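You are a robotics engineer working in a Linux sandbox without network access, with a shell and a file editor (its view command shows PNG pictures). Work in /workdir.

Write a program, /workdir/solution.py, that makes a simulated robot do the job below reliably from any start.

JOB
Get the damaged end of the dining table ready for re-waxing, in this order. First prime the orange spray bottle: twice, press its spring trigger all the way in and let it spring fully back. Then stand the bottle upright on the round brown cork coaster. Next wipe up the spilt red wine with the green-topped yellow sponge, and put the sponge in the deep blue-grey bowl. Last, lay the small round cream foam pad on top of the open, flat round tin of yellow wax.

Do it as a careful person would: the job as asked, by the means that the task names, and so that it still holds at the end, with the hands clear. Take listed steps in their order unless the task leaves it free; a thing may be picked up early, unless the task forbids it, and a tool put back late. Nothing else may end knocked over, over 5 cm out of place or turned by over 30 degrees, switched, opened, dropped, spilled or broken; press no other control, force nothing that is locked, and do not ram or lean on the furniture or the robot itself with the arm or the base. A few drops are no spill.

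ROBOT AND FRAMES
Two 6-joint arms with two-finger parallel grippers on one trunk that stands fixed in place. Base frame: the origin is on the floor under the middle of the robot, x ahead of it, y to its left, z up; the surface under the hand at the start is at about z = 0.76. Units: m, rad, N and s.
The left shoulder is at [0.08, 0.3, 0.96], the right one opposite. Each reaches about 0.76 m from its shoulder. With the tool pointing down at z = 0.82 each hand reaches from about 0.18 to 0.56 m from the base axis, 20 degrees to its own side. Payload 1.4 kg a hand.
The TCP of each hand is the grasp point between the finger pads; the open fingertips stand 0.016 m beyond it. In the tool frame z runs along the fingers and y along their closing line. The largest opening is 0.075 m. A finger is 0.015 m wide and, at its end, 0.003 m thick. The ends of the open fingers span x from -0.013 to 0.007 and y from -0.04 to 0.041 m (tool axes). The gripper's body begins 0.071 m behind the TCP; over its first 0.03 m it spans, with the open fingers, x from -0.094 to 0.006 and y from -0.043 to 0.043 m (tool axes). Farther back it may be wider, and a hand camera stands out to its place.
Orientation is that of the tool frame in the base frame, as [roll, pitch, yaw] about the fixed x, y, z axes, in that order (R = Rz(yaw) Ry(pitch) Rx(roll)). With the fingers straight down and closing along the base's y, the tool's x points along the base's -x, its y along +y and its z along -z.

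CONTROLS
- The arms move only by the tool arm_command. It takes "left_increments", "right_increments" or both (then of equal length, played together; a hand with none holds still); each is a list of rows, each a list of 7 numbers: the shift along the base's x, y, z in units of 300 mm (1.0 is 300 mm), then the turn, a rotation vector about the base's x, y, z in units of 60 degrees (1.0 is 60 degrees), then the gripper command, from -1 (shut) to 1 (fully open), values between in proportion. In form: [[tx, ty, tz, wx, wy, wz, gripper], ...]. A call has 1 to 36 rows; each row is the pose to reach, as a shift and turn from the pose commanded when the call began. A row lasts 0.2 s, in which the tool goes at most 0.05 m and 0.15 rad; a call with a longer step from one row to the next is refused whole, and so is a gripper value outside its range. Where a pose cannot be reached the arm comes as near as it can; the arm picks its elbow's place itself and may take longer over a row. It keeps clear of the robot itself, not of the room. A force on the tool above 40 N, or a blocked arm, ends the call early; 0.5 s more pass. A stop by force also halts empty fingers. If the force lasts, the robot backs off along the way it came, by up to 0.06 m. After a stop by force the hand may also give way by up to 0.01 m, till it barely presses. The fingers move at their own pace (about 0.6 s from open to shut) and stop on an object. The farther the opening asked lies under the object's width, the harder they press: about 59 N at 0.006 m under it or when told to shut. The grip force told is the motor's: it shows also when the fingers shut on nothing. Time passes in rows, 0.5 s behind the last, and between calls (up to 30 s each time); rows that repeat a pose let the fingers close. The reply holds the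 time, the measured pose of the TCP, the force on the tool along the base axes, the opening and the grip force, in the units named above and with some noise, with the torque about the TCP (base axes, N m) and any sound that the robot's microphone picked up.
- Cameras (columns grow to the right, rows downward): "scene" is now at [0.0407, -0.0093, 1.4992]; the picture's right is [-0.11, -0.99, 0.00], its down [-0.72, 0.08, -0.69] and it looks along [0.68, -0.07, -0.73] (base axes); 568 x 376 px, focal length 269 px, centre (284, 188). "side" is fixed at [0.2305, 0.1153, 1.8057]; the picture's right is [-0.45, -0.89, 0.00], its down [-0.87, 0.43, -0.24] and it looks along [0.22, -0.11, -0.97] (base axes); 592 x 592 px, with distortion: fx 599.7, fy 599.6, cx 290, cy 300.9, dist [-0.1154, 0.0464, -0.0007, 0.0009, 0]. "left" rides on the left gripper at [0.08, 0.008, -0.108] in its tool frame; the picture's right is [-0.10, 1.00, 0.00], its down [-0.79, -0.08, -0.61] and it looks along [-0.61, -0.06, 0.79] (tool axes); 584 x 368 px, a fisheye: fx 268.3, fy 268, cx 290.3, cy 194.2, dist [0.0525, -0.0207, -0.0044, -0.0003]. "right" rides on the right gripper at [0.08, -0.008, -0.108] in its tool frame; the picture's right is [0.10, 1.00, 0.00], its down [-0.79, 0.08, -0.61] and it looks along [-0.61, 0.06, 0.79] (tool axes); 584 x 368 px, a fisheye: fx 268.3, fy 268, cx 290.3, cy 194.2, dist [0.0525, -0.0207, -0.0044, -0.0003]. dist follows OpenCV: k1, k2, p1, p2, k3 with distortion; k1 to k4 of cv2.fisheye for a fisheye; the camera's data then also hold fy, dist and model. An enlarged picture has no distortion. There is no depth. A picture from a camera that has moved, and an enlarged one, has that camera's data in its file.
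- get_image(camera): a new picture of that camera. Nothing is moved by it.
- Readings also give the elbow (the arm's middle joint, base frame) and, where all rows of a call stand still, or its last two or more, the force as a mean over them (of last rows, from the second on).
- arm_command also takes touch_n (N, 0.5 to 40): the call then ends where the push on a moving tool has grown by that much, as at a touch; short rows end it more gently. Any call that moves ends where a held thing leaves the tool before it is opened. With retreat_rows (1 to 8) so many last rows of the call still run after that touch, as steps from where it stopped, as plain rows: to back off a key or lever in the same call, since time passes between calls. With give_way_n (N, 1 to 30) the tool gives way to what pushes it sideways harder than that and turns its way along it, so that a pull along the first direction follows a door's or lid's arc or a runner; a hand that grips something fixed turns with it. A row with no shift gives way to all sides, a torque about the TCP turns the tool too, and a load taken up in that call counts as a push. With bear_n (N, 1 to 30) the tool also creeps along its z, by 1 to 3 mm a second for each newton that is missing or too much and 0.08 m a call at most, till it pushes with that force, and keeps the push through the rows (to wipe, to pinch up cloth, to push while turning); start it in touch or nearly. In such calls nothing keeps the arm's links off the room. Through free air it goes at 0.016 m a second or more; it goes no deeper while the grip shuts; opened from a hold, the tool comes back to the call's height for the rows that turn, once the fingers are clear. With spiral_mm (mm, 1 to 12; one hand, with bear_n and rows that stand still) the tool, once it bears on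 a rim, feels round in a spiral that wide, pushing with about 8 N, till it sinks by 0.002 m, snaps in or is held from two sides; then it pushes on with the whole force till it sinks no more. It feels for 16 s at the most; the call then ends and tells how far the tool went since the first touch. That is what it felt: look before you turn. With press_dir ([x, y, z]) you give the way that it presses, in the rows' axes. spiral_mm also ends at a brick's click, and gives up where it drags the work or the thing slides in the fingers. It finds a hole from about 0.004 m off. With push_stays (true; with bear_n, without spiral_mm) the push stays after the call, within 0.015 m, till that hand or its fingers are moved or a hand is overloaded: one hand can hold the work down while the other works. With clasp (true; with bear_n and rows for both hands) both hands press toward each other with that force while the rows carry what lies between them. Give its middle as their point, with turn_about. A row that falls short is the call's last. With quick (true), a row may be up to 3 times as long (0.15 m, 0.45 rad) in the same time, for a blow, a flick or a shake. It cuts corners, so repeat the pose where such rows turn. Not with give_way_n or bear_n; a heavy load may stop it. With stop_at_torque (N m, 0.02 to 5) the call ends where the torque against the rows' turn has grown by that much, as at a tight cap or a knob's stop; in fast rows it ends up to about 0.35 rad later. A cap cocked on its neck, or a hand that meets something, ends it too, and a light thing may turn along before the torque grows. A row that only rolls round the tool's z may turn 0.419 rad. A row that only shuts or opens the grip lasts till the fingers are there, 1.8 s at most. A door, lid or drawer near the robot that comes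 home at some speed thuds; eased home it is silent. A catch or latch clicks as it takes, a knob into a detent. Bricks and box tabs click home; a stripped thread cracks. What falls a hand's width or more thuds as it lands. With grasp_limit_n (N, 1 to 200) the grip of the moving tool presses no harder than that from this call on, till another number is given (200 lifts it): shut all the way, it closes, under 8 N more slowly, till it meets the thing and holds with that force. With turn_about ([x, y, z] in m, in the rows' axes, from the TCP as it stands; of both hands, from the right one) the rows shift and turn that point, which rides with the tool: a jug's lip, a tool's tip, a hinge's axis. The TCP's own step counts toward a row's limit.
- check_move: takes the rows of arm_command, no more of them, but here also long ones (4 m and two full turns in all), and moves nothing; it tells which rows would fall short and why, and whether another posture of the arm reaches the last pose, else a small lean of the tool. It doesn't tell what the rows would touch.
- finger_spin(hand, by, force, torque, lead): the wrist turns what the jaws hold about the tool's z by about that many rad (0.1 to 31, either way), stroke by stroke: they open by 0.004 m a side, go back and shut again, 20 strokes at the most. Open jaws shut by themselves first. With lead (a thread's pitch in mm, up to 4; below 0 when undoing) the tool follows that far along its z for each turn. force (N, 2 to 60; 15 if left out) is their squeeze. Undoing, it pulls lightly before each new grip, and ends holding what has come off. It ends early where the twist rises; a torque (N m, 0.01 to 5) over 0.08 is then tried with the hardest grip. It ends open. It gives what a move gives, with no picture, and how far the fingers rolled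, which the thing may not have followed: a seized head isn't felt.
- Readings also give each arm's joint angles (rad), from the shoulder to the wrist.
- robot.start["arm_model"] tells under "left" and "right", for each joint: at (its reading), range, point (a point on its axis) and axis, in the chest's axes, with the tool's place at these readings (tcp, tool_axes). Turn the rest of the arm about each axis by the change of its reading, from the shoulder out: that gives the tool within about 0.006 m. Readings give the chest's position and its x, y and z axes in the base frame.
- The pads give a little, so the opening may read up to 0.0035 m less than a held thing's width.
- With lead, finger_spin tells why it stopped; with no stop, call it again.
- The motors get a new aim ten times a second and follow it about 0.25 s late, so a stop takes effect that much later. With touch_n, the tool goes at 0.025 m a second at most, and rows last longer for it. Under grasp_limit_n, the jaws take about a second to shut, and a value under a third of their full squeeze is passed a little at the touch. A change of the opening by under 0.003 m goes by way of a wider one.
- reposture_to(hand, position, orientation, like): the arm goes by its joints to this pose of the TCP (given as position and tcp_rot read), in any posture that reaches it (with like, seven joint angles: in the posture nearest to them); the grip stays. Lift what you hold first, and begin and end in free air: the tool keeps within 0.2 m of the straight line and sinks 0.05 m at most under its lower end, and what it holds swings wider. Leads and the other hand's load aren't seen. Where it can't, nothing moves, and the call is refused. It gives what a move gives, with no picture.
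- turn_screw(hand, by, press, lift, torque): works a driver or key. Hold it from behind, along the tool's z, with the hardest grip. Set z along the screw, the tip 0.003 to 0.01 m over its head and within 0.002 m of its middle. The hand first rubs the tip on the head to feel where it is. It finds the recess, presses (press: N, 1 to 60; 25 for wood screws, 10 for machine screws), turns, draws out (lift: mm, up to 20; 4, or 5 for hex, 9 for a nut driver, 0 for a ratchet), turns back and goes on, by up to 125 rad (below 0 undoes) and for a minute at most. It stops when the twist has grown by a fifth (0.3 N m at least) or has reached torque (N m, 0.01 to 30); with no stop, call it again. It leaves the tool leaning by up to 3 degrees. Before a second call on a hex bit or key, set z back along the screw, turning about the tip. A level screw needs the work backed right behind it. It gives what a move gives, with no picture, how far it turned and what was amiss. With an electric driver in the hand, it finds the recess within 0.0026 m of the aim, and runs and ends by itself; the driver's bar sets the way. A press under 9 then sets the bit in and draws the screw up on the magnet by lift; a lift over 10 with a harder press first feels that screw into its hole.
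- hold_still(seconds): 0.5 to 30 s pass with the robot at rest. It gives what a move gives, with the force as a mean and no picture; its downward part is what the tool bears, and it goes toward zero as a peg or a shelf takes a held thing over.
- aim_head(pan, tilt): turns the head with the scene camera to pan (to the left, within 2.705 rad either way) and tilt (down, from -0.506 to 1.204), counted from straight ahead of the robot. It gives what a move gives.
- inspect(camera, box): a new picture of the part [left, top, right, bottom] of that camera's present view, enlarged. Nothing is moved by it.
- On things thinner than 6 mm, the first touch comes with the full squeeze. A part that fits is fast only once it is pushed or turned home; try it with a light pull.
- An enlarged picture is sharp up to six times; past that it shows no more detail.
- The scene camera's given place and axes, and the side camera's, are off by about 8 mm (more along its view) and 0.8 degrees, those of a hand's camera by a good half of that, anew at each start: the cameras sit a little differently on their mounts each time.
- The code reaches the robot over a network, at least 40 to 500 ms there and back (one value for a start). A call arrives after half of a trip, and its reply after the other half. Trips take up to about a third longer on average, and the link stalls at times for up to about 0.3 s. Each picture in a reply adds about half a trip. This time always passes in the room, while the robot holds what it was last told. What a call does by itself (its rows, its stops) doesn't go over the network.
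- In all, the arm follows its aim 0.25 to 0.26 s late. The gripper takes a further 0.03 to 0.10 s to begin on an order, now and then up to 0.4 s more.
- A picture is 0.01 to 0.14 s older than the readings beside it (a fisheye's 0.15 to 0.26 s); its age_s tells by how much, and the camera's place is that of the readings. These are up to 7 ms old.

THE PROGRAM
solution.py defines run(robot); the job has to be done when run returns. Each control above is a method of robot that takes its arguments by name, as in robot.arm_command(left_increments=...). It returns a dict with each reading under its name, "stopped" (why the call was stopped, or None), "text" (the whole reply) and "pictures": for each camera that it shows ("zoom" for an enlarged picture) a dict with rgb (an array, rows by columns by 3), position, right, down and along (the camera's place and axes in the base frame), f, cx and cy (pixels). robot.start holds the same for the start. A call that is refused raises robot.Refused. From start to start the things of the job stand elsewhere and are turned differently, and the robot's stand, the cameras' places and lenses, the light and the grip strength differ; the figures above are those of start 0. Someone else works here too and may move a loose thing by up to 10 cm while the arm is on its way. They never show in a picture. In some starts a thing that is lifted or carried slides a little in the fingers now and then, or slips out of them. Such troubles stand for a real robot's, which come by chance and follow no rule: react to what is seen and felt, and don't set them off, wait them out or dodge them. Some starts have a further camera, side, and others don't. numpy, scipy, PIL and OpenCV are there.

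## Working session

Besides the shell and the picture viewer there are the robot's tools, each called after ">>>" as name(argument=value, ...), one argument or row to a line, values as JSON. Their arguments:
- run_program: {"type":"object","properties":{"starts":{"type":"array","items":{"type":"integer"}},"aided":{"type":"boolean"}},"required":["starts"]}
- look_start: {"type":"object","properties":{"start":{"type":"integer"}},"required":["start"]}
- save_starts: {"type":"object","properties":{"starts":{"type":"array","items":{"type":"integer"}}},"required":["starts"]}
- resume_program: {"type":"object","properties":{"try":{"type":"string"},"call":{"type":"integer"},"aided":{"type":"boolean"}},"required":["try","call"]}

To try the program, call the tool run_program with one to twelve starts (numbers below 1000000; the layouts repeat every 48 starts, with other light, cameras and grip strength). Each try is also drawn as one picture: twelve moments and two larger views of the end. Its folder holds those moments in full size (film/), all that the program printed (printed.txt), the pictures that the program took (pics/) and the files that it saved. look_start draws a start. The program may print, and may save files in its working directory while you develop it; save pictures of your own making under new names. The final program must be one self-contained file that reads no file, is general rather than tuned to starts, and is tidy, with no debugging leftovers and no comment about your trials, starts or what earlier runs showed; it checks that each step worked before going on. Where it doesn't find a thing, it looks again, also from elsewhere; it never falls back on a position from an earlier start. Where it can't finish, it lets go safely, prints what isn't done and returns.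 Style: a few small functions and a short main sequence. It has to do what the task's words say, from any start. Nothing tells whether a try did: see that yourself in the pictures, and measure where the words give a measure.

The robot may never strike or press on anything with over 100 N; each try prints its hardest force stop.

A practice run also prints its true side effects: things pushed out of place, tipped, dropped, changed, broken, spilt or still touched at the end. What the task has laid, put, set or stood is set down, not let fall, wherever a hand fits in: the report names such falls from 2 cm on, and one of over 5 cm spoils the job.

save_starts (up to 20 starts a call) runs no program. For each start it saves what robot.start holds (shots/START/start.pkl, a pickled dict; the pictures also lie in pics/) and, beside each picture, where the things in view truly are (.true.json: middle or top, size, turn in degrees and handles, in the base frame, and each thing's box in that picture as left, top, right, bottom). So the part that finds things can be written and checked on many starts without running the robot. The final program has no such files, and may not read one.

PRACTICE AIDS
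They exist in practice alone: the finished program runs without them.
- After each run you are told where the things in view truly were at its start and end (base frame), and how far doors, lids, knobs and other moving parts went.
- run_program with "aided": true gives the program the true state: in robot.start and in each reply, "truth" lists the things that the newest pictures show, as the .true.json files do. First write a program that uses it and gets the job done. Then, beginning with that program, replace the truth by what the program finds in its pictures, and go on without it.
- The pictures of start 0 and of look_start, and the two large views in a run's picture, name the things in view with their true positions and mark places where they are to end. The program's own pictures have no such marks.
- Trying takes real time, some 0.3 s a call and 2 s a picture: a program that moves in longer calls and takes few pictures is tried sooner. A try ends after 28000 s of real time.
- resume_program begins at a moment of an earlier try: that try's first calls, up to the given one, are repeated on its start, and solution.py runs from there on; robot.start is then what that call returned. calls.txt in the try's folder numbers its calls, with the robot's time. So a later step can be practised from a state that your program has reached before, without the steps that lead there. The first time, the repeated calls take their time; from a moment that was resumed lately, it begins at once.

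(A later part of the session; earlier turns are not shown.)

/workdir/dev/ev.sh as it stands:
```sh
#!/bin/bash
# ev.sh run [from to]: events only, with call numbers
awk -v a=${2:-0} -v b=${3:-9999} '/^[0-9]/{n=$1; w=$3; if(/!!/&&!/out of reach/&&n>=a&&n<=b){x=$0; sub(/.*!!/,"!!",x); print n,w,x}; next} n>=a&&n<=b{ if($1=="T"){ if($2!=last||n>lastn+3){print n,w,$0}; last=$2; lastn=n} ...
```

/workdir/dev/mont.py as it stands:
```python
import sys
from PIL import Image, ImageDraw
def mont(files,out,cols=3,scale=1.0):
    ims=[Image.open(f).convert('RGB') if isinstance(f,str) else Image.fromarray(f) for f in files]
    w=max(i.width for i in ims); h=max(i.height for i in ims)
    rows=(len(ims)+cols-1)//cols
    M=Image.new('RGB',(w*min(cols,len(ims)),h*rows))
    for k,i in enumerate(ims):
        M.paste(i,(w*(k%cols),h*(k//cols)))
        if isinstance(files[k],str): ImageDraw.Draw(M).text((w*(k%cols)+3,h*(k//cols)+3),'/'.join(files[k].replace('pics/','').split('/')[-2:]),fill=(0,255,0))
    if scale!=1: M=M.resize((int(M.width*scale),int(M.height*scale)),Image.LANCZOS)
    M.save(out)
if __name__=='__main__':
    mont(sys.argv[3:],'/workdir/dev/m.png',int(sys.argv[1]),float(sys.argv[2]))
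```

```bash
cd /workdir/dev; cat src/c_view.py src/e_fit.py src/f_spot.py; cat spy.py | head -70; ls ../runs/017_145
```

```text
# ---------------------------------------------------------------- pictures

BALL = Rotation.create_group("I").apply([0, 0, 1])


class View:
    """A picture and its camera; mount is the measured correction of the camera's given pose."""

    def __init__(self, picture, mount=np.eye(4)):
        self.rgb = picture["rgb"]
        self.given = pose(picture["position"], np.stack([picture[k] for k in ("right", "down", "along")], 1))
        self.pose = self.given @ mount
        self.focal = np.array([picture["f"], picture.get("fy", picture["f"])])
        self.centre = np.array([picture["cx"], picture["cy"]]) - 0.5
        self.fisheye = np.r_[picture["dist"][::-1], 1] if picture.get("model") == "fisheye" else None
        self.smooth = cv2.GaussianBlur(self.rgb, (0, 0), 0.8)
        self.lab = cv2.cvtColor(np.float32(self.smooth / 255), cv2.COLOR_RGB2Lab)
        self.open = np.pad(np.ones(np.subtract(self.rgb.shape[:2], 8), np.float32), 4)

    def pixels(self, points):
        local = (np.asarray(points) - self.pose[:3, 3]) @ self.pose[:3, :3]
        if self.fisheye is None:
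            return self.centre + self.focal * local[..., :2] / np.maximum(local[..., 2:], 0.01)
        off = length(local[..., :2])[..., None] + 1e-9
        angle = np.minimum(np.arctan2(off, local[..., 2:]), 1.5)
        return self.centre + self.focal * local[..., :2] / off * angle * np.polyval(self.fisheye, angle ** 2)

    def rays(self, pixels):
        """Directions, in the camera's axes, of pixels of an undistorted picture."""
        flat = (np.asarray(pixels) - self.centre) / self.focal
        return np.concatenate([flat, np.ones_like(flat[..., :1])], -1)

    def colours(self, points):
        return sample(self.rgb, self.pixels(points))

    def mask(self, colour):
        return np.float32(cv2.inRange(cv2.cvtColor(self.smooth, cv2.COLOR_RGB2HSV), *COLOURS[colour]) / 255)

    def hide(self, points, margin=2):
        """Mark what lies behind a convex body as unseen."""
        hull = cv2.convexHull(np.int32(np.clip(self.pixels(points), -2e4, 2e4)))
        cv2.fillConvexPoly(self.open, hull, 0)
        cv2.polylines(self.open, [hull], True, 0, 2 * margin)

    def hide_balls(self, balls):
        for ball in balls[carry(inverse(self.pose), balls[:, :3])[:, 2] > balls[:, 3]]:
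            self.hide(ball[:3] + ball[3] * BALL)


def skin(balls):
    return (balls[:, None, :3] + balls[:, None, 3:] * BALL).reshape(-1, 3)


def sample(image, pixels):
    return cv2.remap(image, pixels.astype(np.float32), None, cv2.INTER_LINEAR)


def on_level(camera, rays, z=TABLE):
    rays = rays @ camera[:3, :3].T
    return camera[:3, 3] + rays * (z - camera[2, 3]) / rays[..., 2:]


def level_grid(middle, half, step, z=TABLE):
    """Points of a level square, laid out as a picture from above with the robot at its lower edge."""
    steps = np.arange(half, -half, -step)
    return np.stack(np.broadcast_arrays(middle[0] + steps[:, None], middle[1] + steps, z), -1)


# ---------------------------------------------------------------- fitting a shape's outline to a picture

def outline(view, parts, place, count=260):
    """Points on the shape's silhouette (in its own frame), their outward normals in the picture, and their colours."""
    eye = carry(inverse(place), view.pose[:3, 3])
    sight = np.vstack([points for _, points in parts]).mean(0) - eye
    axes = Rotation.align_vectors([sight], [[0, 0, 1]])[0].as_matrix()
    flatten = lambda points: np.float32(1000 * (points - eye) @ axes[:, :2] / ((points - eye) @ axes[:, 2:]))
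    loops = [points[cv2.convexHull(flatten(points), returnPoints=False)[:, 0]] for _, points in parts]
    hulls = [flatten(loop) for loop in loops]
    spacing = cv2.arcLength(cv2.convexHull(np.vstack(hulls)), True) / count
    screens = [hull for (colour, _), hull in zip(parts, hulls) if colour != "flank"]
    found = []
    for (colour, _), loop, hull in zip(parts, loops, hulls):
        loop = np.vstack([loop, loop[:1]])
        way = np.r_[0, np.cumsum(length(np.diff(flatten(loop), axis=0)))]
        marks = np.arange(spacing / 2, way[-1] - spacing / 4, spacing)
        here, ahead = (np.stack([np.interp(m, way, c) for c in loop.T], 1) for m in (marks, marks + spacing / 4))
        found += [(p, a, colour) for p, a, spot in zip(here, ahead, flatten(here).tolist())
                  if colour and all(cv2.pointPolygonTest(other, spot, False) < 0 for other in screens if other is not hull)]
    points, ahead, colours = map(np.array, zip(*found))
    along = view.pixels(carry(place, ahead)) - view.pixels(carry(place, points))
    return points, along[:, ::-1] * (1, -1) / (length(along)[:, None] + 1e-9), colours


def edginess(view, spots, normals, colours, width):
    """How much each spot (outline point by trial) looks like the border of something of that colour."""
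    normals = normals[:, None]
    step = length(sample(view.lab, spots - width * normals) - sample(view.lab, spots + width * normals))
    inside, outside = np.zeros((2,) + step.shape)
    for colour in set(colours):
        own, mask = colours == colour, view.mask(colour)
        inside[own], outside[own] = (sample(mask, (spots + side * (width + 1.5) * normals)[own]) for side in (-1, 1))
    return np.sqrt(step) * (0.25 + inside) * (1.6 - 0.7 * outside) / 2 * sample(view.open, spots)


def slide(view, parts, place, reach):
    """Score and pose for the best shift of the shape across the line of sight, within reach."""
    points, normals, colours = outline(view, parts, place, 130)
    points = carry(place, points)
    across = Rotation.align_vectors([points.mean(0) - view.pose[:3, 3]], [[0, 0, 1]])[0].as_matrix()[:, :2]
    shifts = np.array(list(itertools.product(np.linspace(-reach, reach, 41), repeat=2))) @ across.T
    trials = view.pixels(points[:, None] + shifts)
    width = max(1.5, length(trials[:, 1] - trials[:, 0]).mean(), np.ptp(trials[:, 0], axis=0).max() / 90)
    score = np.minimum(edginess(view, trials, normals, colours, width), 5).sum(0)
    score *= (1 - 0.15 * (length(shifts) / reach) ** 2) / (sample(view.open, trials).sum(0) + 0.15 * len(points))
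    return score.max(), pose(shifts[score.argmax()]) @ place


def refine(view, parts, slid, guess, spread):
    """Draw the outline onto the edges near it, keeping the pose near the guess by spread (xyz, angles)."""
    points = outline(view, parts, slid)[0]
    middle, spots = pose(carry(guess, points).mean(0)), view.pixels(carry(slid, points))
    placed = lambda x: middle @ nudge(x * spread) @ inverse(middle) @ guess
    seen_at = lambda x: view.pixels(carry(placed(x), points))
    x = least_squares(lambda x: np.r_[(seen_at(x) - spots).ravel() / 20, x], np.zeros(6)).x
    grain = max(1, np.ptp(spots, axis=0).min() / 110)
    for span in np.array([8, 6, 4, 3, 3]) * grain:
        points, normals, colours = outline(view, parts, placed(x))
        offsets = np.linspace(-span, span, 31)
        trials = seen_at(x)[:, None] + offsets[:, None] * normals[:, None]
        edges = edginess(view, trials, normals, colours, 1.0) * (1 - 0.25 * (offsets / span) ** 2)
        spots = trials[np.arange(len(points)), edges.argmax(1)]
        seen = sample(view.open, trials).min(1) > 0.5
        weights = np.clip(edges.max(1) / 3, 0, 1) * seen
        gaps = lambda x: ((seen_at(x) - spots) * normals).sum(1) / grain
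        weights = weights / np.hypot(1, 3 * gaps(x) * grain / span)
        x = least_squares(lambda x: np.r_[gaps(x) * weights / 3, x], x).x
    matched = seen & (abs(gaps(x)) < 1.5) & (edges.max(1) > 1.3)
    return placed(x), matched.sum() / (seen.sum() + 5), seen.mean()


def fit(view, parts, guesses, spread, reach):
    """The shape's pose near one of the guesses, the share of its seen outline that matches, and the share that is seen."""
    trials = sorted(((*slide(view, parts, guess, reach), guess) for guess in guesses), key=lambda trial: -trial[0])
    return max((refine(view, parts, slid, guess, spread) for _, slid, guess in trials[:3]), key=lambda result: result[1])


# ---------------------------------------------------------------- spotting things in a wide picture

def blob_peaks(grid, values, seen, radius, least_seen):
    """Places of the grid where a disc of that radius stands out from its surroundings, best first."""
    step = grid[0, 0, 0] - grid[1, 0, 0]

    def mean_within(size):
        disc = np.float32(cv2.getStructuringElement(cv2.MORPH_ELLIPSE, (2 * round(size / step) + 1,) * 2))
        total, weight = (cv2.filter2D(layer, -1, disc / disc.sum()) for layer in (values * seen, seen))
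        return total / np.maximum(weight, 0.01), abs(weight)

    inner, weight = mean_within(0.9 * radius)
    patch, patch_weight = mean_within(0.014)
    ring = (radius + 0.028) / step * np.exp(2j * np.pi * np.arange(12) / 12)
    outer = np.sort([np.roll(np.where(patch_weight > 0.5, patch, -9), (round(r.real), round(r.imag)), (0, 1)) for r in ring], 0)
    valid = (np.minimum((outer > -9).mean(0), weight) > least_seen) & (outer[-6] > -9)
    score = (inner - outer[-6:].mean(0)) * weight ** 0.3 * valid
    score[np.hypot(grid[..., 0] - 0.06, abs(grid[..., 1]) - 0.3) > 0.86] = 0
    labels, count = ndimage.label((score > 0.97 * ndimage.maximum_filter(score, round(0.08 / step))) & (score > 0.1))
    peaks = [(score[labels == k].max(), grid[labels == k].mean(0)) for k in range(1, count + 1)]
    return [point for _, point in sorted(peaks, key=lambda peak: -peak[0])[:8]]


def spot(view, name, middle, half, step=0.004):
    """Likely places of a thing, by its colour."""
    colour, height, radius = BLOBS[name]
    grid = level_grid(middle, half, step, TABLE + height)
    pixels = view.pixels(grid)
    seen, coloured = sample(view.open, pixels), sample(view.mask(colour), pixels)
    if name == "spill":
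        return blob_peaks(grid, wininess(view.colours(grid)), seen * (1 - coloured), radius, 0.7)
    return blob_peaks(grid, coloured, seen, radius, 0.15)


def wininess(rgb):
    """Wine darkens the wood and takes most of its green."""
    return np.log(rgb + np.float32(6)) @ np.float32([0.6, -2.3, 1.2])


def wine_in(view, middle):
    """Points of the table around middle, one a square millimetre, that lie in sharp-edged patches of wine."""
    grid = level_grid(middle, 0.09, 0.001)
    level = cv2.medianBlur(wininess(view.colours(grid)), 5)
    seen = sample(view.open, view.pixels(grid)) > 0.99
    wine = np.zeros_like(seen)
    for limit in np.median(level[seen]) + np.arange(0.15, 0.7, 0.08) if seen.any() else ():
        labels, _ = ndimage.label(ndimage.binary_opening(seen & (level > limit), iterations=2))
        for k in np.setdiff1d(labels, np.r_[0, labels[0], labels[-1], labels[:, 0], labels[:, -1]]):
            depth = ndimage.distance_transform_edt(labels == k) - ndimage.distance_transform_edt(labels != k)
            inner, outer = level[abs(depth - 3) < 1.5], level[(abs(depth + 3) < 1.5) & seen]
            if len(outer) and np.median(inner) - np.percentile(outer, 70) > 0.17:
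                wine |= labels == k
    return grid[wine]


def puddle_score(view, wine):
    """A puddle is roundish and has even wood all round it; a shadow clings to what casts it."""
    middle, radius = wine.mean(0), np.sqrt(len(wine) / np.pi)
    ring = middle + rings((0, 1))[:, None] * (radius + np.arange(14, 20)[:, None])
    level = wininess(view.colours(ring)).mean(1)
    seen = sample(view.open, view.pixels(ring)).min(1) > 0.99
    wood = seen & (abs(np.median(wininess(view.colours(wine[None]))) - level - 0.55) < 0.42)
    return np.mean(1000 * length(wine - middle) < radius) ** 3 * wood.sum() / (seen.sum() + 3)

import pickle as _pickle, sys as _sys, traceback as _tb, time as _time
_LOG=[]; _F=open('trace.txt','w')
np.set_printoptions(precision=3,suppress=True,linewidth=200)
def dbg(*a):
    a=[round(float(x),3) if isinstance(x,(float,np.floating)) else x for x in a]
    print('   #',*a,file=_F,flush=True)
def keep(tag,x):
    _LOG.append((tag,x))
def peek(scene,arm):
    scene.robot.get_image(camera=arm.side)
_SHORT={'small spray bottle':'bot','small spray bottle trigger':'trig','sponge':'spo','slop bowl':'bowl','round foam wax pad':'pad','furniture wax tin':'tin','coaster':'coa'}
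_SEEN={}
def _truth(r):
    for t in r.get('truth',[]):
        n=_SHORT.get(t['name'])
        if not n: continue
        x=[t['now']] if 'now' in t else [t.get('centre',t.get('top')),t.get('yaw'),t.get('tilt'),t.get('top_z')]
        x=[a for a in x if a is not None]; k=(n,'top' in t)
        if _SEEN.get(k,x)!=x: print('      T',n,*x,file=_F)
        _SEEN[k]=x
class _Spy:
    def __init__(s,robot):
        s._r=robot; s.start=robot.start; s.Refused=robot.Refused; s.n=0; s.last=robot.start
        _LOG.append(('start',robot.start))
    def __getattr__(s,name):
        f=getattr(s._r,name)
        def g(**kw):
            st=[fr.name for fr in _tb.extract_stack()[:-1] if 'solution' in fr.filename and fr.name not in('run','_run','<module>','<lambda>','<listcomp>','play')]
            r=f(**kw); s.n+=1
            if 'time_s' in r: s.last=r
            r2=dict(r); r2['n']=s.n; r2['stack']=st; r2['kw']=kw; r2['state']={k:v for k,v in s.last.items() if k.startswith(('left_','right_'))}
            _LOG.append((name,r2))
            line='%d %s %s'%(s.n,r.get('time_s',''),'>'.join(st[-3:]))
            if name=='arm_command':
                for side in ('left','right'):
                    if side+'_increments' in kw:
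                        rows=kw[side+'_increments']
                        line+=' %s n%d d%s p%s F%s gap %.4f/%.1f'%(side[0].upper(),len(rows),np.round(np.array(rows[-1][:3])*300,1),np.array(r[side+'_position']),np.array(r[side+'_contact_force']),r[side+'_finger_gap'],r[side+'_grasp_force'])
                line+=' '+' '.join('%s=%s'%x for x in kw.items() if 'increments' not in x[0])
            else: line+=' %s %s'%(name,' '.join('%s=%s'%(k,np.round(v,2) if not isinstance(v,str) else v) for k,v in kw.items()))
            if name not in('inspect','get_image'):
                extra=[l for l in r['text'].split('\n') if not l.startswith(('time_s','left_','right_','chest','head pan','left joints','right joints'))]
                if extra or r['stopped']: line+=' !! %s %s'%(r['stopped'] or '',extra or '')
            print(line,file=_F,flush=True); _truth(r)
            return r
        return g
_run=run
def run(robot):
    try: _run(_Spy(robot))
    finally:
        dbg('cpu',_time.process_time())
        _pickle.dump(_LOG,open('log.pkl','wb'))ls: cannot access '../runs/017_145': No such file or directory
```

```bash
cd /workdir/dev; ./ev.sh 017_start145 | tail -70; ls ../runs/017_start145 | head -20; cat pic.py tr.sh
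```

```text
205 # track tin [.004 .004 .002] [-. . .] .0 1.0
205 # bring 1.079 [[-.362 .601 1.835 -.169 -.282 -.229]] [. .002 -.002]
212 inspect T pad [.584, -.452, .853] .865
220 # bring inf [[.573 1.533 .24 .462 .039 .03]] [. .002 -.002]
220 # TROUBLE the pad cannot be brought to its place with this grip
220 # bring 5.581 [[.337 1.11 1.167 -.014 .264 .213]] [. .002 -.002]
221 let_go>bring>travel T pad [.688, -.125, .904] .917
249 # at home pad .159
252 # direct [inf 6.539]
252 # relay 7.226 [.661 -.063 .76]
252 # grip pad right 460 [[.38 1.273 .778 .367 .504 .5]]
257 # track pad [.001 . -.001] [-1. -1. -.] .715 1.0
261 # track pad [. -.001 .] [-1. -1. -.] .7 1.0
263 put_home>pick_up>jaws T pad [.687, -.122, .772] .785
267 # bring 13.74 [[.141 1.077 1.088 .262 .519 .519]] [.002 -.001 -.001]
270 # track tin [.005 -.001 .001] [-. . .] .0 1.0
270 # bring 1.077 [[-.284 .623 1.775 -.112 .023 .02]] [.002 -.001 -.001]
282 find><genexpr>>look_toward T pad [.583, -.456, .845] .859
285 # bring inf [[.671 1.507 .24 .828 .68 .78]] [.002 -.001 -.001]
285 # TROUBLE the pad cannot be brought to its place with this grip
285 # bring 4.159 [[.378 1.285 .759 .373 .502 .498]] [.002 -.001 -.001]
286 let_go>bring>travel T pad [.682, -.129, .904] .917
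315 # at home pad .156
318 # direct [inf 6.66]
318 # relay 7.404 [.663 -.065 .76]
318 # grip pad right 460 [[.373 1.287 .749 .378 .499 .494]]
323 # track pad [.003 -.001 -.001] [-1. -1. -.] .72 1.0
326 # track pad [-.001 . .] [-1. -1. -.] .728 1.0
329 put_home>pick_up>jaws T pad [.69, -.127, .772] .784
333 # bring 13.799 [[.142 1.076 1.09 .262 .519 .52]] [.002 -. -.001]
336 # track tin [-.011 .021 -.004] [-. -. .] .0 .896
336 # bring 1.077 [[-.14 .355 2.204 -.265 .132 .115]] [.002 -. -.001]
345 find><genexpr>>look_toward T pad [.51, -.382, .846] .859
348 # bring inf [[.672 1.507 .24 .828 .681 .781]] [.002 -. -.001]
348 # TROUBLE the pad cannot be brought to its place with this grip
348 # bring 3.831 [[.371 1.301 .727 .386 .498 .492]] [.002 -. -.001]
349 let_go>bring>travel T pad [.69, -.129, .853] .866
381 # at home pad .275
384 # direct [inf inf]
384 # relay 5.788 [.638 -.007 .76]
387 # direct [inf 1.517]
387 # grip pad right 459 [[.357 1.364 .555 .558 .456 .512]]
392 # track pad [.002 -. -.001] [-1. -1. -.] .736 1.0
395 # track pad [.002 -.001 -.] [-1. -1. -.] .738 1.0
398 reach_for>pick_up>jaws T pad [.688, -.129, .772] .784
401 # bring .081 [[.551 1.294 .708 .451 .413 .454]] [.004 -.002 -.001]
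413 # direct [2.696 inf]
413 # grip pad left 468 [[-.544 1.184 .98 .151 -.251 -.225]]
418 # track pad [.008 -.002 -.009] [-1. 1. -.] .722 1.0
421 # track pad [.001 -.001 .] [-2. 1. -.] .668 1.0
428 put_home>pick_up>jaws T pad [.637, -.013, .772] .784
432 # bring 2.004 [[-.192 1.394 .546 .241 .188 .16]] [.009 -.002 -.008]
436 # track tin [-.004 -.001 .002] [-1. 3. -.] .57 1.0
442 set_down>withdraw>line T tin [.751, .141, .771] -143.0 0
466 # at home pad .41
466 # TROUBLE the pad did not come to rest in the middle of the tin
505 # at home pad .056
512 # direct [11.612 inf]
512 # relay 23.241 [.674 -.059 .76]
512 # grip pad left 446 [[-.184 1.395 .612 .202 .276 .2]]
517 # track pad [.015 -. .01] [-2. . .] .676 1.0
522 # track pad [-.005 -. .004] [2. 1. -.] .585 1.0
525 put_home>pick_up>jaws T pad [.742, .138, .792] .804
525 put_home>pick_up>jaws T tin [.751, .14, .771] -143.0 0
526 put_home>pick_up>jaws T pad [.742, .138, .792] .805
530 # bring 3.422 [[-.143 1.062 1.202 -.047 .309 .226]] [.009 -. .013]
534 # track tin [.01 .002 -.002] [-2. -3. .] .357 .865
566 # at home pad .415
566 # TROUBLE the pad did not come to rest in the middle of the tin
566 # cpu 103.704
calls.txt
film
film.png
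log.pkl
pics
printed.txt
solution.py
trace.txt
import sys,pickle,glob
sys.path.insert(0,'/workdir/dev')
from mont import mont
import cv2,numpy as np
# pic.py cols scale run:n,n,n run:n,n
ims=[]
for a in sys.argv[3:]:
    run,ns=a.split(':'); L=pickle.load(open(sorted(glob.glob(f'/workdir/runs/{run}/log.pkl'))[-1],'rb'))
    for n in ns.split(','):
        r=[r for t,r in L if isinstance(r,dict) and r.get('pictures') and r.get('n',0)>=int(n)]
        r=r[0] if r else [r for t,r in L if isinstance(r,dict) and r.get('pictures')][-1]
        im=list(r['pictures'].values())[0]['rgb'].copy(); cv2.putText(im,'%s:%d'%(run,r.get('n',0)),(3,14),0,0.5,(0,255,0)); ims.append(im)
mont(ims,'/workdir/dev/m.png',int(sys.argv[1]),float(sys.argv[2]))
#!/bin/bash
# tr.sh run from to : compact trace
awk -v a=${2:-0} -v b=${3:-9999} '/^[0-9]/{n=$1} n>=a&&n<=b' /workdir/runs/$1/trace.txt | grep -v "inspect\|aim_head\|get_image" | sed 's/  */ /g; s/\[ /[/g; s/ \]/]/g; s/grasp_limit_n/lim/; s/array//g; s/\b0\././g' | cut -c1-${4:-170}
```

```bash
cd /workdir/dev; cd ../runs; for d in 0*_start*; do ln -sfn $d ${d/start/}; done; cd ../dev; awk '/^[0-9]/{n=$1} /# search (tin|pad)/{print n,$0}' ../runs/017_145/trace.txt | sed 's/  */ /g' | cut -c1-120 | head -60; cat ../shots/1/*scene*.true.json 2>/dev/null | head -c 100; ls ../shots/1
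```

```text
33 # search tin [0.752 0.142 0.781] [0.749 0.141 0.762] 0.981 1.0
35 # search pad [0.686 0.028 0.782] [0.686 0.028 0.762] 0.984 0.993
167 # search pad [0.686 0.028 0.784] [0.686 0.028 0.762] 0.982 1.0
170 # search tin [0.749 0.141 0.783] [0.752 0.139 0.76 ] 0.907 0.188
171 # search tin [0.753 0.135 0.781] [0.752 0.139 0.76 ] 0.907 0.188
172 # search tin [ 0.723 -0.205 0.781] [ 0.7 -0.184 0.76 ] 0.094 1.0
173 # search tin [ 0.629 -0.136 0.781] [ 0.619 -0.161 0.76 ] 0.087 1.0
174 # search tin [0.872 0.336 0.781] [0.879 0.34 0.76 ] 0.223 1.0
175 # search tin [0.879 0.323 0.781] [0.904 0.306 0.76 ] 0.211 1.0
178 # search tin [0.749 0.141 0.783] [0.752 0.139 0.76 ] 0.868 0.127
179 # search tin [ 0.705 -0.4 0.781] [ 0.728 -0.354 0.76 ] 0.185 0.835
180 # search tin [ 0.677 -0.271 0.781] [ 0.679 -0.281 0.76 ] 0.638 0.204
181 # search tin [0.724 0.493 0.781] [0.718 0.5 0.76 ] 0.166 1.0
182 # search tin [0.761 0.125 0.781] [0.752 0.139 0.76 ] 0.865 0.123
183 # search tin [0.871 0.337 0.781] [0.882 0.348 0.76 ] 0.249 1.0
184 # search tin [0.885 0.321 0.781] [0.881 0.342 0.76 ] 0.245 1.0
187 # search pad [0.686 0.028 0.784] [0.686 0.028 0.762] 0.984 1.0
209 # search tin [ 0.679 -0.281 0.781] [ 0.676 -0.279 0.76 ] 0.852 0.188
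210 # search tin [ 0.708 -0.348 0.781] [ 0.713 -0.348 0.76 ] 0.152 0.742
211 # search tin [ 0.717 -0.223 0.781] [ 0.718 -0.229 0.76 ] 0.147 0.792
212 # search tin [ 0.657 -0.271 0.781] [ 0.676 -0.279 0.76 ] 0.849 0.185
213 # search tin [ 0.669 -0.267 0.781] [ 0.676 -0.279 0.76 ] 0.87 0.188
214 # search tin [ 0.639 -0.183 0.781] [ 0.656 -0.185 0.76 ] 0.091 1.0
215 # search tin [ 0.637 -0.135 0.781] [ 0.635 -0.146 0.76 ] 0.098 1.0
216 # search tin [ 0.641 -0.141 0.781] [ 0.636 -0.145 0.76 ] 0.094 1.0
219 # search tin [ 0.679 -0.281 0.781] [ 0.681 -0.278 0.76 ] 0.737 0.2
220 # search tin [0.759 0.135 0.781] [0.752 0.139 0.76 ] 0.914 0.204
232 # search pad [ 0.684 -0.122 0.784] [ 0.685 -0.122 0.761] 0.97 1.0
235 # search tin [0.752 0.139 0.781] [0.752 0.139 0.76 ] 0.906 0.185
236 # search tin [0.756 0.133 0.781] [0.752 0.139 0.76 ] 0.906 0.185
237 # search tin [ 0.726 -0.207 0.781] [ 0.7 -0.183 0.76 ] 0.131 0.804
238 # search tin [0.87 0.337 0.781] [0.879 0.341 0.76 ] 0.208 1.0
239 # search tin [0.882 0.325 0.781] [0.905 0.305 0.76 ] 0.215 1.0
242 # search tin [0.752 0.139 0.781] [0.752 0.139 0.76 ] 0.861 0.119
243 # search tin [ 0.725 -0.388 0.781] [ 0.725 -0.356 0.76 ] 0.195 0.831
244 # search tin [ 0.724 -0.381 0.781] [ 0.729 -0.353 0.76 ] 0.181 0.831
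245 # search tin [ 0.672 -0.273 0.781] [ 0.679 -0.281 0.76 ] 0.569 0.204
246 # search tin [0.729 0.508 0.781] [0.718 0.5 0.76 ] 0.128 1.0
247 # search tin [0.746 0.127 0.781] [0.752 0.139 0.76 ] 0.861 0.119
248 # search tin [0.768 0.123 0.781] [0.752 0.139 0.76 ] 0.865 0.123
249 # search tin [0.874 0.339 0.781] [0.882 0.35 0.76 ] 0.177 1.0
252 # search pad [ 0.685 -0.122 0.783] [ 0.685 -0.122 0.761] 0.968 1.0
274 # search tin [ 0.679 -0.281 0.781] [ 0.676 -0.279 0.76 ] 0.836 0.192
275 # search tin [ 0.722 -0.351 0.781] [ 0.722 -0.347 0.76 ] 0.15 0.773
276 # search tin [ 0.657 -0.271 0.781] [ 0.676 -0.279 0.76 ] 0.887 0.185
277 # search tin [ 0.669 -0.267 0.781] [ 0.676 -0.279 0.76 ] 0.889 0.188
278 # search tin [ 0.719 -0.225 0.781] [ 0.718 -0.229 0.76 ] 0.152 0.792
279 # search tin [ 0.637 -0.183 0.781] [ 0.655 -0.185 0.76 ] 0.083 1.0
280 # search tin [ 0.643 -0.15 0.781] [ 0.655 -0.185 0.76 ] 0.106 1.0
281 # search tin [ 0.635 -0.159 0.781] [ 0.657 -0.184 0.76 ] 0.083 1.0
284 # search tin [ 0.679 -0.281 0.781] [ 0.681 -0.278 0.76 ] 0.75 0.196
285 # search tin [0.755 0.135 0.781] [0.752 0.139 0.76 ] 0.914 0.204
298 # search pad [ 0.687 -0.122 0.787] [ 0.689 -0.125 0.761] 0.97 1.0
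301 # search tin [0.752 0.139 0.781] [0.752 0.139 0.76 ] 0.906 0.185
302 # search tin [0.754 0.133 0.781] [0.752 0.139 0.76 ] 0.907 0.188
303 # search tin [ 0.724 -0.207 0.781] [ 0.7 -0.182 0.76 ] 0.15 0.777
304 # search tin [ 0.71 -0.164 0.781] [ 0.7 -0.182 0.76 ] 0.135 0.777
305 # search tin [0.882 0.325 0.781] [0.905 0.305 0.76 ] 0.211 1.0
306 # search tin [0.874 0.333 0.781] [0.879 0.341 0.76 ] 0.196 1.0
307 # search tin [0.87 0.337 0.781] [0.879 0.342 0.76 ] 0.226 1.0
pics
start.pkl
```

View /workdir/runs/017_start145/film.png

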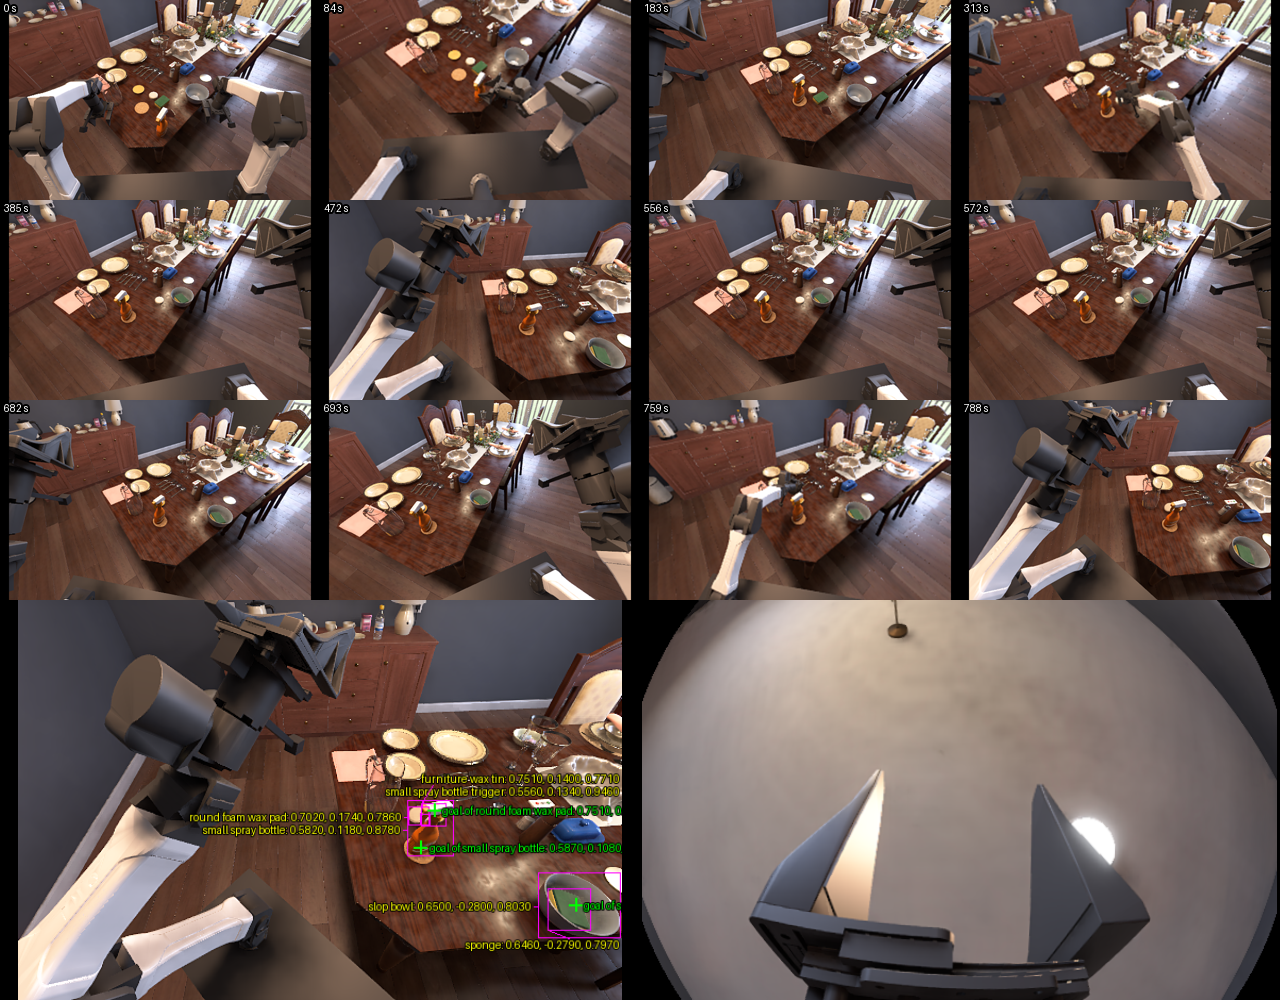

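```bash
cd /workdir/dev; awk '/^[0-9]/{n=$1} n>440&&/# search (tin|pad)/{print n,$0}' ../runs/017_145/trace.txt | sed 's/  */ /g' | awk '$(NF-1)>0.4' | cut -c1-120; python3 pic.py 3 0.7 017_145:436,439,449,452,505,534
```

```text
447 # search pad [0.744 0.141 0.809] [0.744 0.141 0.781] 0.812 0.097
448 # search pad [0.556 0.09 0.782] [0.582 0.091 0.76 ] 0.507 0.507
450 # search pad [0.76 0.106 0.782] [0.729 0.126 0.781] 0.69 0.245
459 # search tin [0.752 0.139 0.781] [0.753 0.143 0.76 ] 0.688 0.042
462 # search tin [ 0.672 -0.273 0.781] [ 0.679 -0.281 0.76 ] 0.633 0.212
469 # search pad [0.729 0.126 0.803] [0.749 0.128 0.76 ] 0.649 0.248
470 # search pad [0.56 0.09 0.782] [0.58 0.091 0.76 ] 0.414 0.509
471 # search pad [0.763 0.108 0.782] [0.765 0.144 0.76 ] 0.824 0.104
472 # search pad [0.759 0.104 0.782] [0.748 0.128 0.76 ] 0.678 0.25
475 # search tin [ 0.679 -0.281 0.781] [ 0.676 -0.279 0.76 ] 0.891 0.192
477 # search tin [ 0.669 -0.267 0.781] [ 0.676 -0.279 0.76 ] 0.891 0.192
483 # search tin [ 0.679 -0.281 0.781] [ 0.681 -0.278 0.76 ] 0.732 0.196
485 # search tin [ 0.659 -0.273 0.781] [ 0.68 -0.278 0.76 ] 0.732 0.196
486 # search tin [ 0.667 -0.269 0.781] [ 0.681 -0.278 0.76 ] 0.75 0.196
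493 # search tin [ 0.679 -0.281 0.781] [ 0.676 -0.279 0.76 ] 0.811 0.185
494 # search tin [ 0.663 -0.273 0.781] [ 0.676 -0.279 0.76 ] 0.849 0.185
504 # search tin [0.703 0.159 0.781] [0.702 0.159 0.759] 0.749 0.654
508 # search pad [0.748 0.128 0.782] [0.748 0.128 0.76 ] 0.626 0.25
509 # search pad [0.554 0.094 0.782] [0.581 0.091 0.76 ] 0.459 0.505
510 # search pad [0.55 0.11 0.782] [0.581 0.091 0.76 ] 0.482 0.509
511 # search pad [0.754 0.102 0.782] [0.765 0.143 0.76 ] 0.843 0.104
512 # search pad [0.742 0.098 0.782] [0.748 0.128 0.76 ] 0.67 0.25
545 # search pad [0.714 0.162 0.81 ] [0.693 0.172 0.781] 0.524 0.375
546 # search pad [0.699 0.179 0.782] [0.694 0.172 0.781] 0.509 0.373
547 # search pad [0.556 0.089 0.782] [0.581 0.091 0.76 ] 0.498 0.506
548 # search pad [0.756 0.104 0.782] [0.749 0.128 0.76 ] 0.679 0.243
551 # search tin [0.702 0.159 0.78 ] [0.711 0.164 0.76 ] 0.457 0.292
552 # search tin [0.71 0.165 0.781] [0.711 0.165 0.76 ] 0.434 0.3
561 # search tin [0.702 0.159 0.78 ] [0.715 0.165 0.76 ] 0.443 0.45
562 # search tin [0.714 0.164 0.781] [0.715 0.165 0.76 ] 0.413 0.446
565 # search tin [ 0.674 -0.273 0.781] [ 0.68 -0.282 0.76 ] 0.534 0.204
```

View /workdir/dev/m.png

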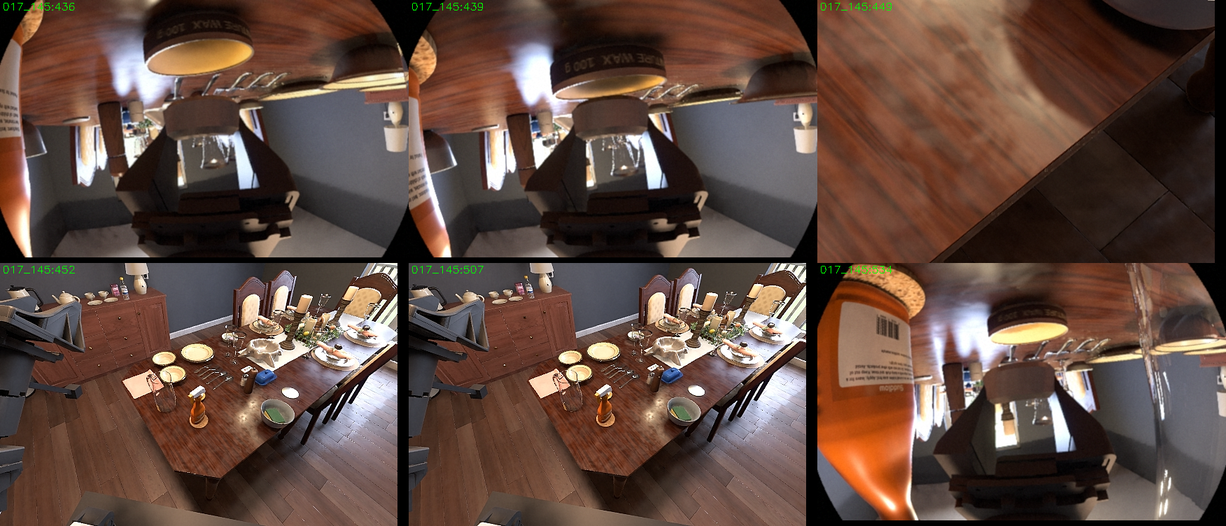

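```bash
cd /workdir/dev; cp -r src src_ctx4; cat ed.py; cat exp.py | head -50; cat lib.py
```

```text
import glob
def sub(a,b,n=1):
    hits=[f for f in glob.glob('/workdir/dev/src/*.py') if a in open(f).read()]
    assert len(hits)==1,(len(hits),a)
    s=open(hits[0]).read(); assert n==0 or s.count(a)==n,(s.count(a),a)
    open(hits[0],'w').write(s.replace(a,b))
def func(name,new):
    """replace a top-level def or a method"""
    import re
    hits=[(f,m) for f in glob.glob('/workdir/dev/src/*.py') for m in re.finditer(r'^( *)def %s\('%name,open(f).read(),re.M)]
    assert len(hits)==1,(len(hits),name)
    f,m=hits[0]; s=open(f).read(); ind=len(m.group(1))
    e=re.search(r'\n+(?=^ {0,%d}\S)|\n*\Z'%ind,s[m.end():],re.M)
    open(f,'w').write(s[:m.start()]+new.strip('\n')+s[m.end()+e.start():] if new else s[:m.start()]+s[m.end()+e.end():])
def run(robot):
    side=min(('left','right'),key=lambda s:robot.start[s+'_position'][2]); a=Arm(robot,side); a.opening=OPEN; home=a.tool
    for opening,lim in ((0,4),(0,5),(0,6),(0,8),(0,12),(0.03,200)):
        dbg('TRY',opening,lim); a.settle(home,0.002); a.jaws(opening,lim); z=a.aim
        for d in (0.03,0.05,0.02,0.05,0.02,0.003):
            with contextlib.suppress(Trouble): a.line(shift(z=d)@z,0.008)
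        a.jaws(OPEN)
import glob, pickle, sys
for f in sorted(glob.glob('/workdir/dev/src/*.py')): exec(compile(open(f).read(),f,'exec'))
from mont import mont
np.set_printoptions(precision=3,suppress=True,linewidth=180)
def log(run): return pickle.load(open(glob.glob(f'/workdir/runs/{run}/log.pkl')[0],'rb'))
def truths(L):
    T={}
    for _,r in L:
        for t in (r.get('truth',[]) if isinstance(r,dict) else []):
            if 'top' in t and t['name']=='coaster': t['centre']=t['top']
            if 'centre' in t: T.setdefault(t['name'],t)
    return T
def draw(view,parts,T,im=None,col=(0,255,0),k=1):
    im=cv2.resize(view.rgb,None,fx=k,fy=k,interpolation=cv2.INTER_CUBIC) if im is None else im
    p,n,c=outline(view,parts,T); s=(view.pixels(carry(T,p))+0.5)*k-0.5
    for a in np.round(s).astype(int):
        if 0<=a[1]<im.shape[0] and 0<=a[0]<im.shape[1]: im[a[1],a[0]]=col
    return im
def tool_of(st,side): return pose(st[side+'_position'],Rotation.from_euler('xyz',st[side+'_tcp_rot']).as_matrix())
def show(A,B):
    m,s=between(A,B); return '%s mm %s deg'%(np.round(m*1000,1),np.round(np.degrees(s),1))
NAMES={'bottle':'small spray bottle','sponge':'sponge','bowl':'slop bowl','pad':'round foam wax pad','tin':'furniture wax tin','coaster':'coaster'}
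def true_pose(t):
    c=t['centre']
    if 'bottle' in t['name']: return shift(c[0],c[1],t['foot_top_z'][0])@turn('z',np.radians(t['yaw']+180))@shift(x=-0.0085)
    return shift(c[0],c[1],TABLE)
def pics(L,cam): return [r['pictures'][cam] for t,r in L if t!='start' and isinstance(r,dict) and cam in r.get('pictures',{})]
def dbg(*a): pass
def keep(*a): pass
```

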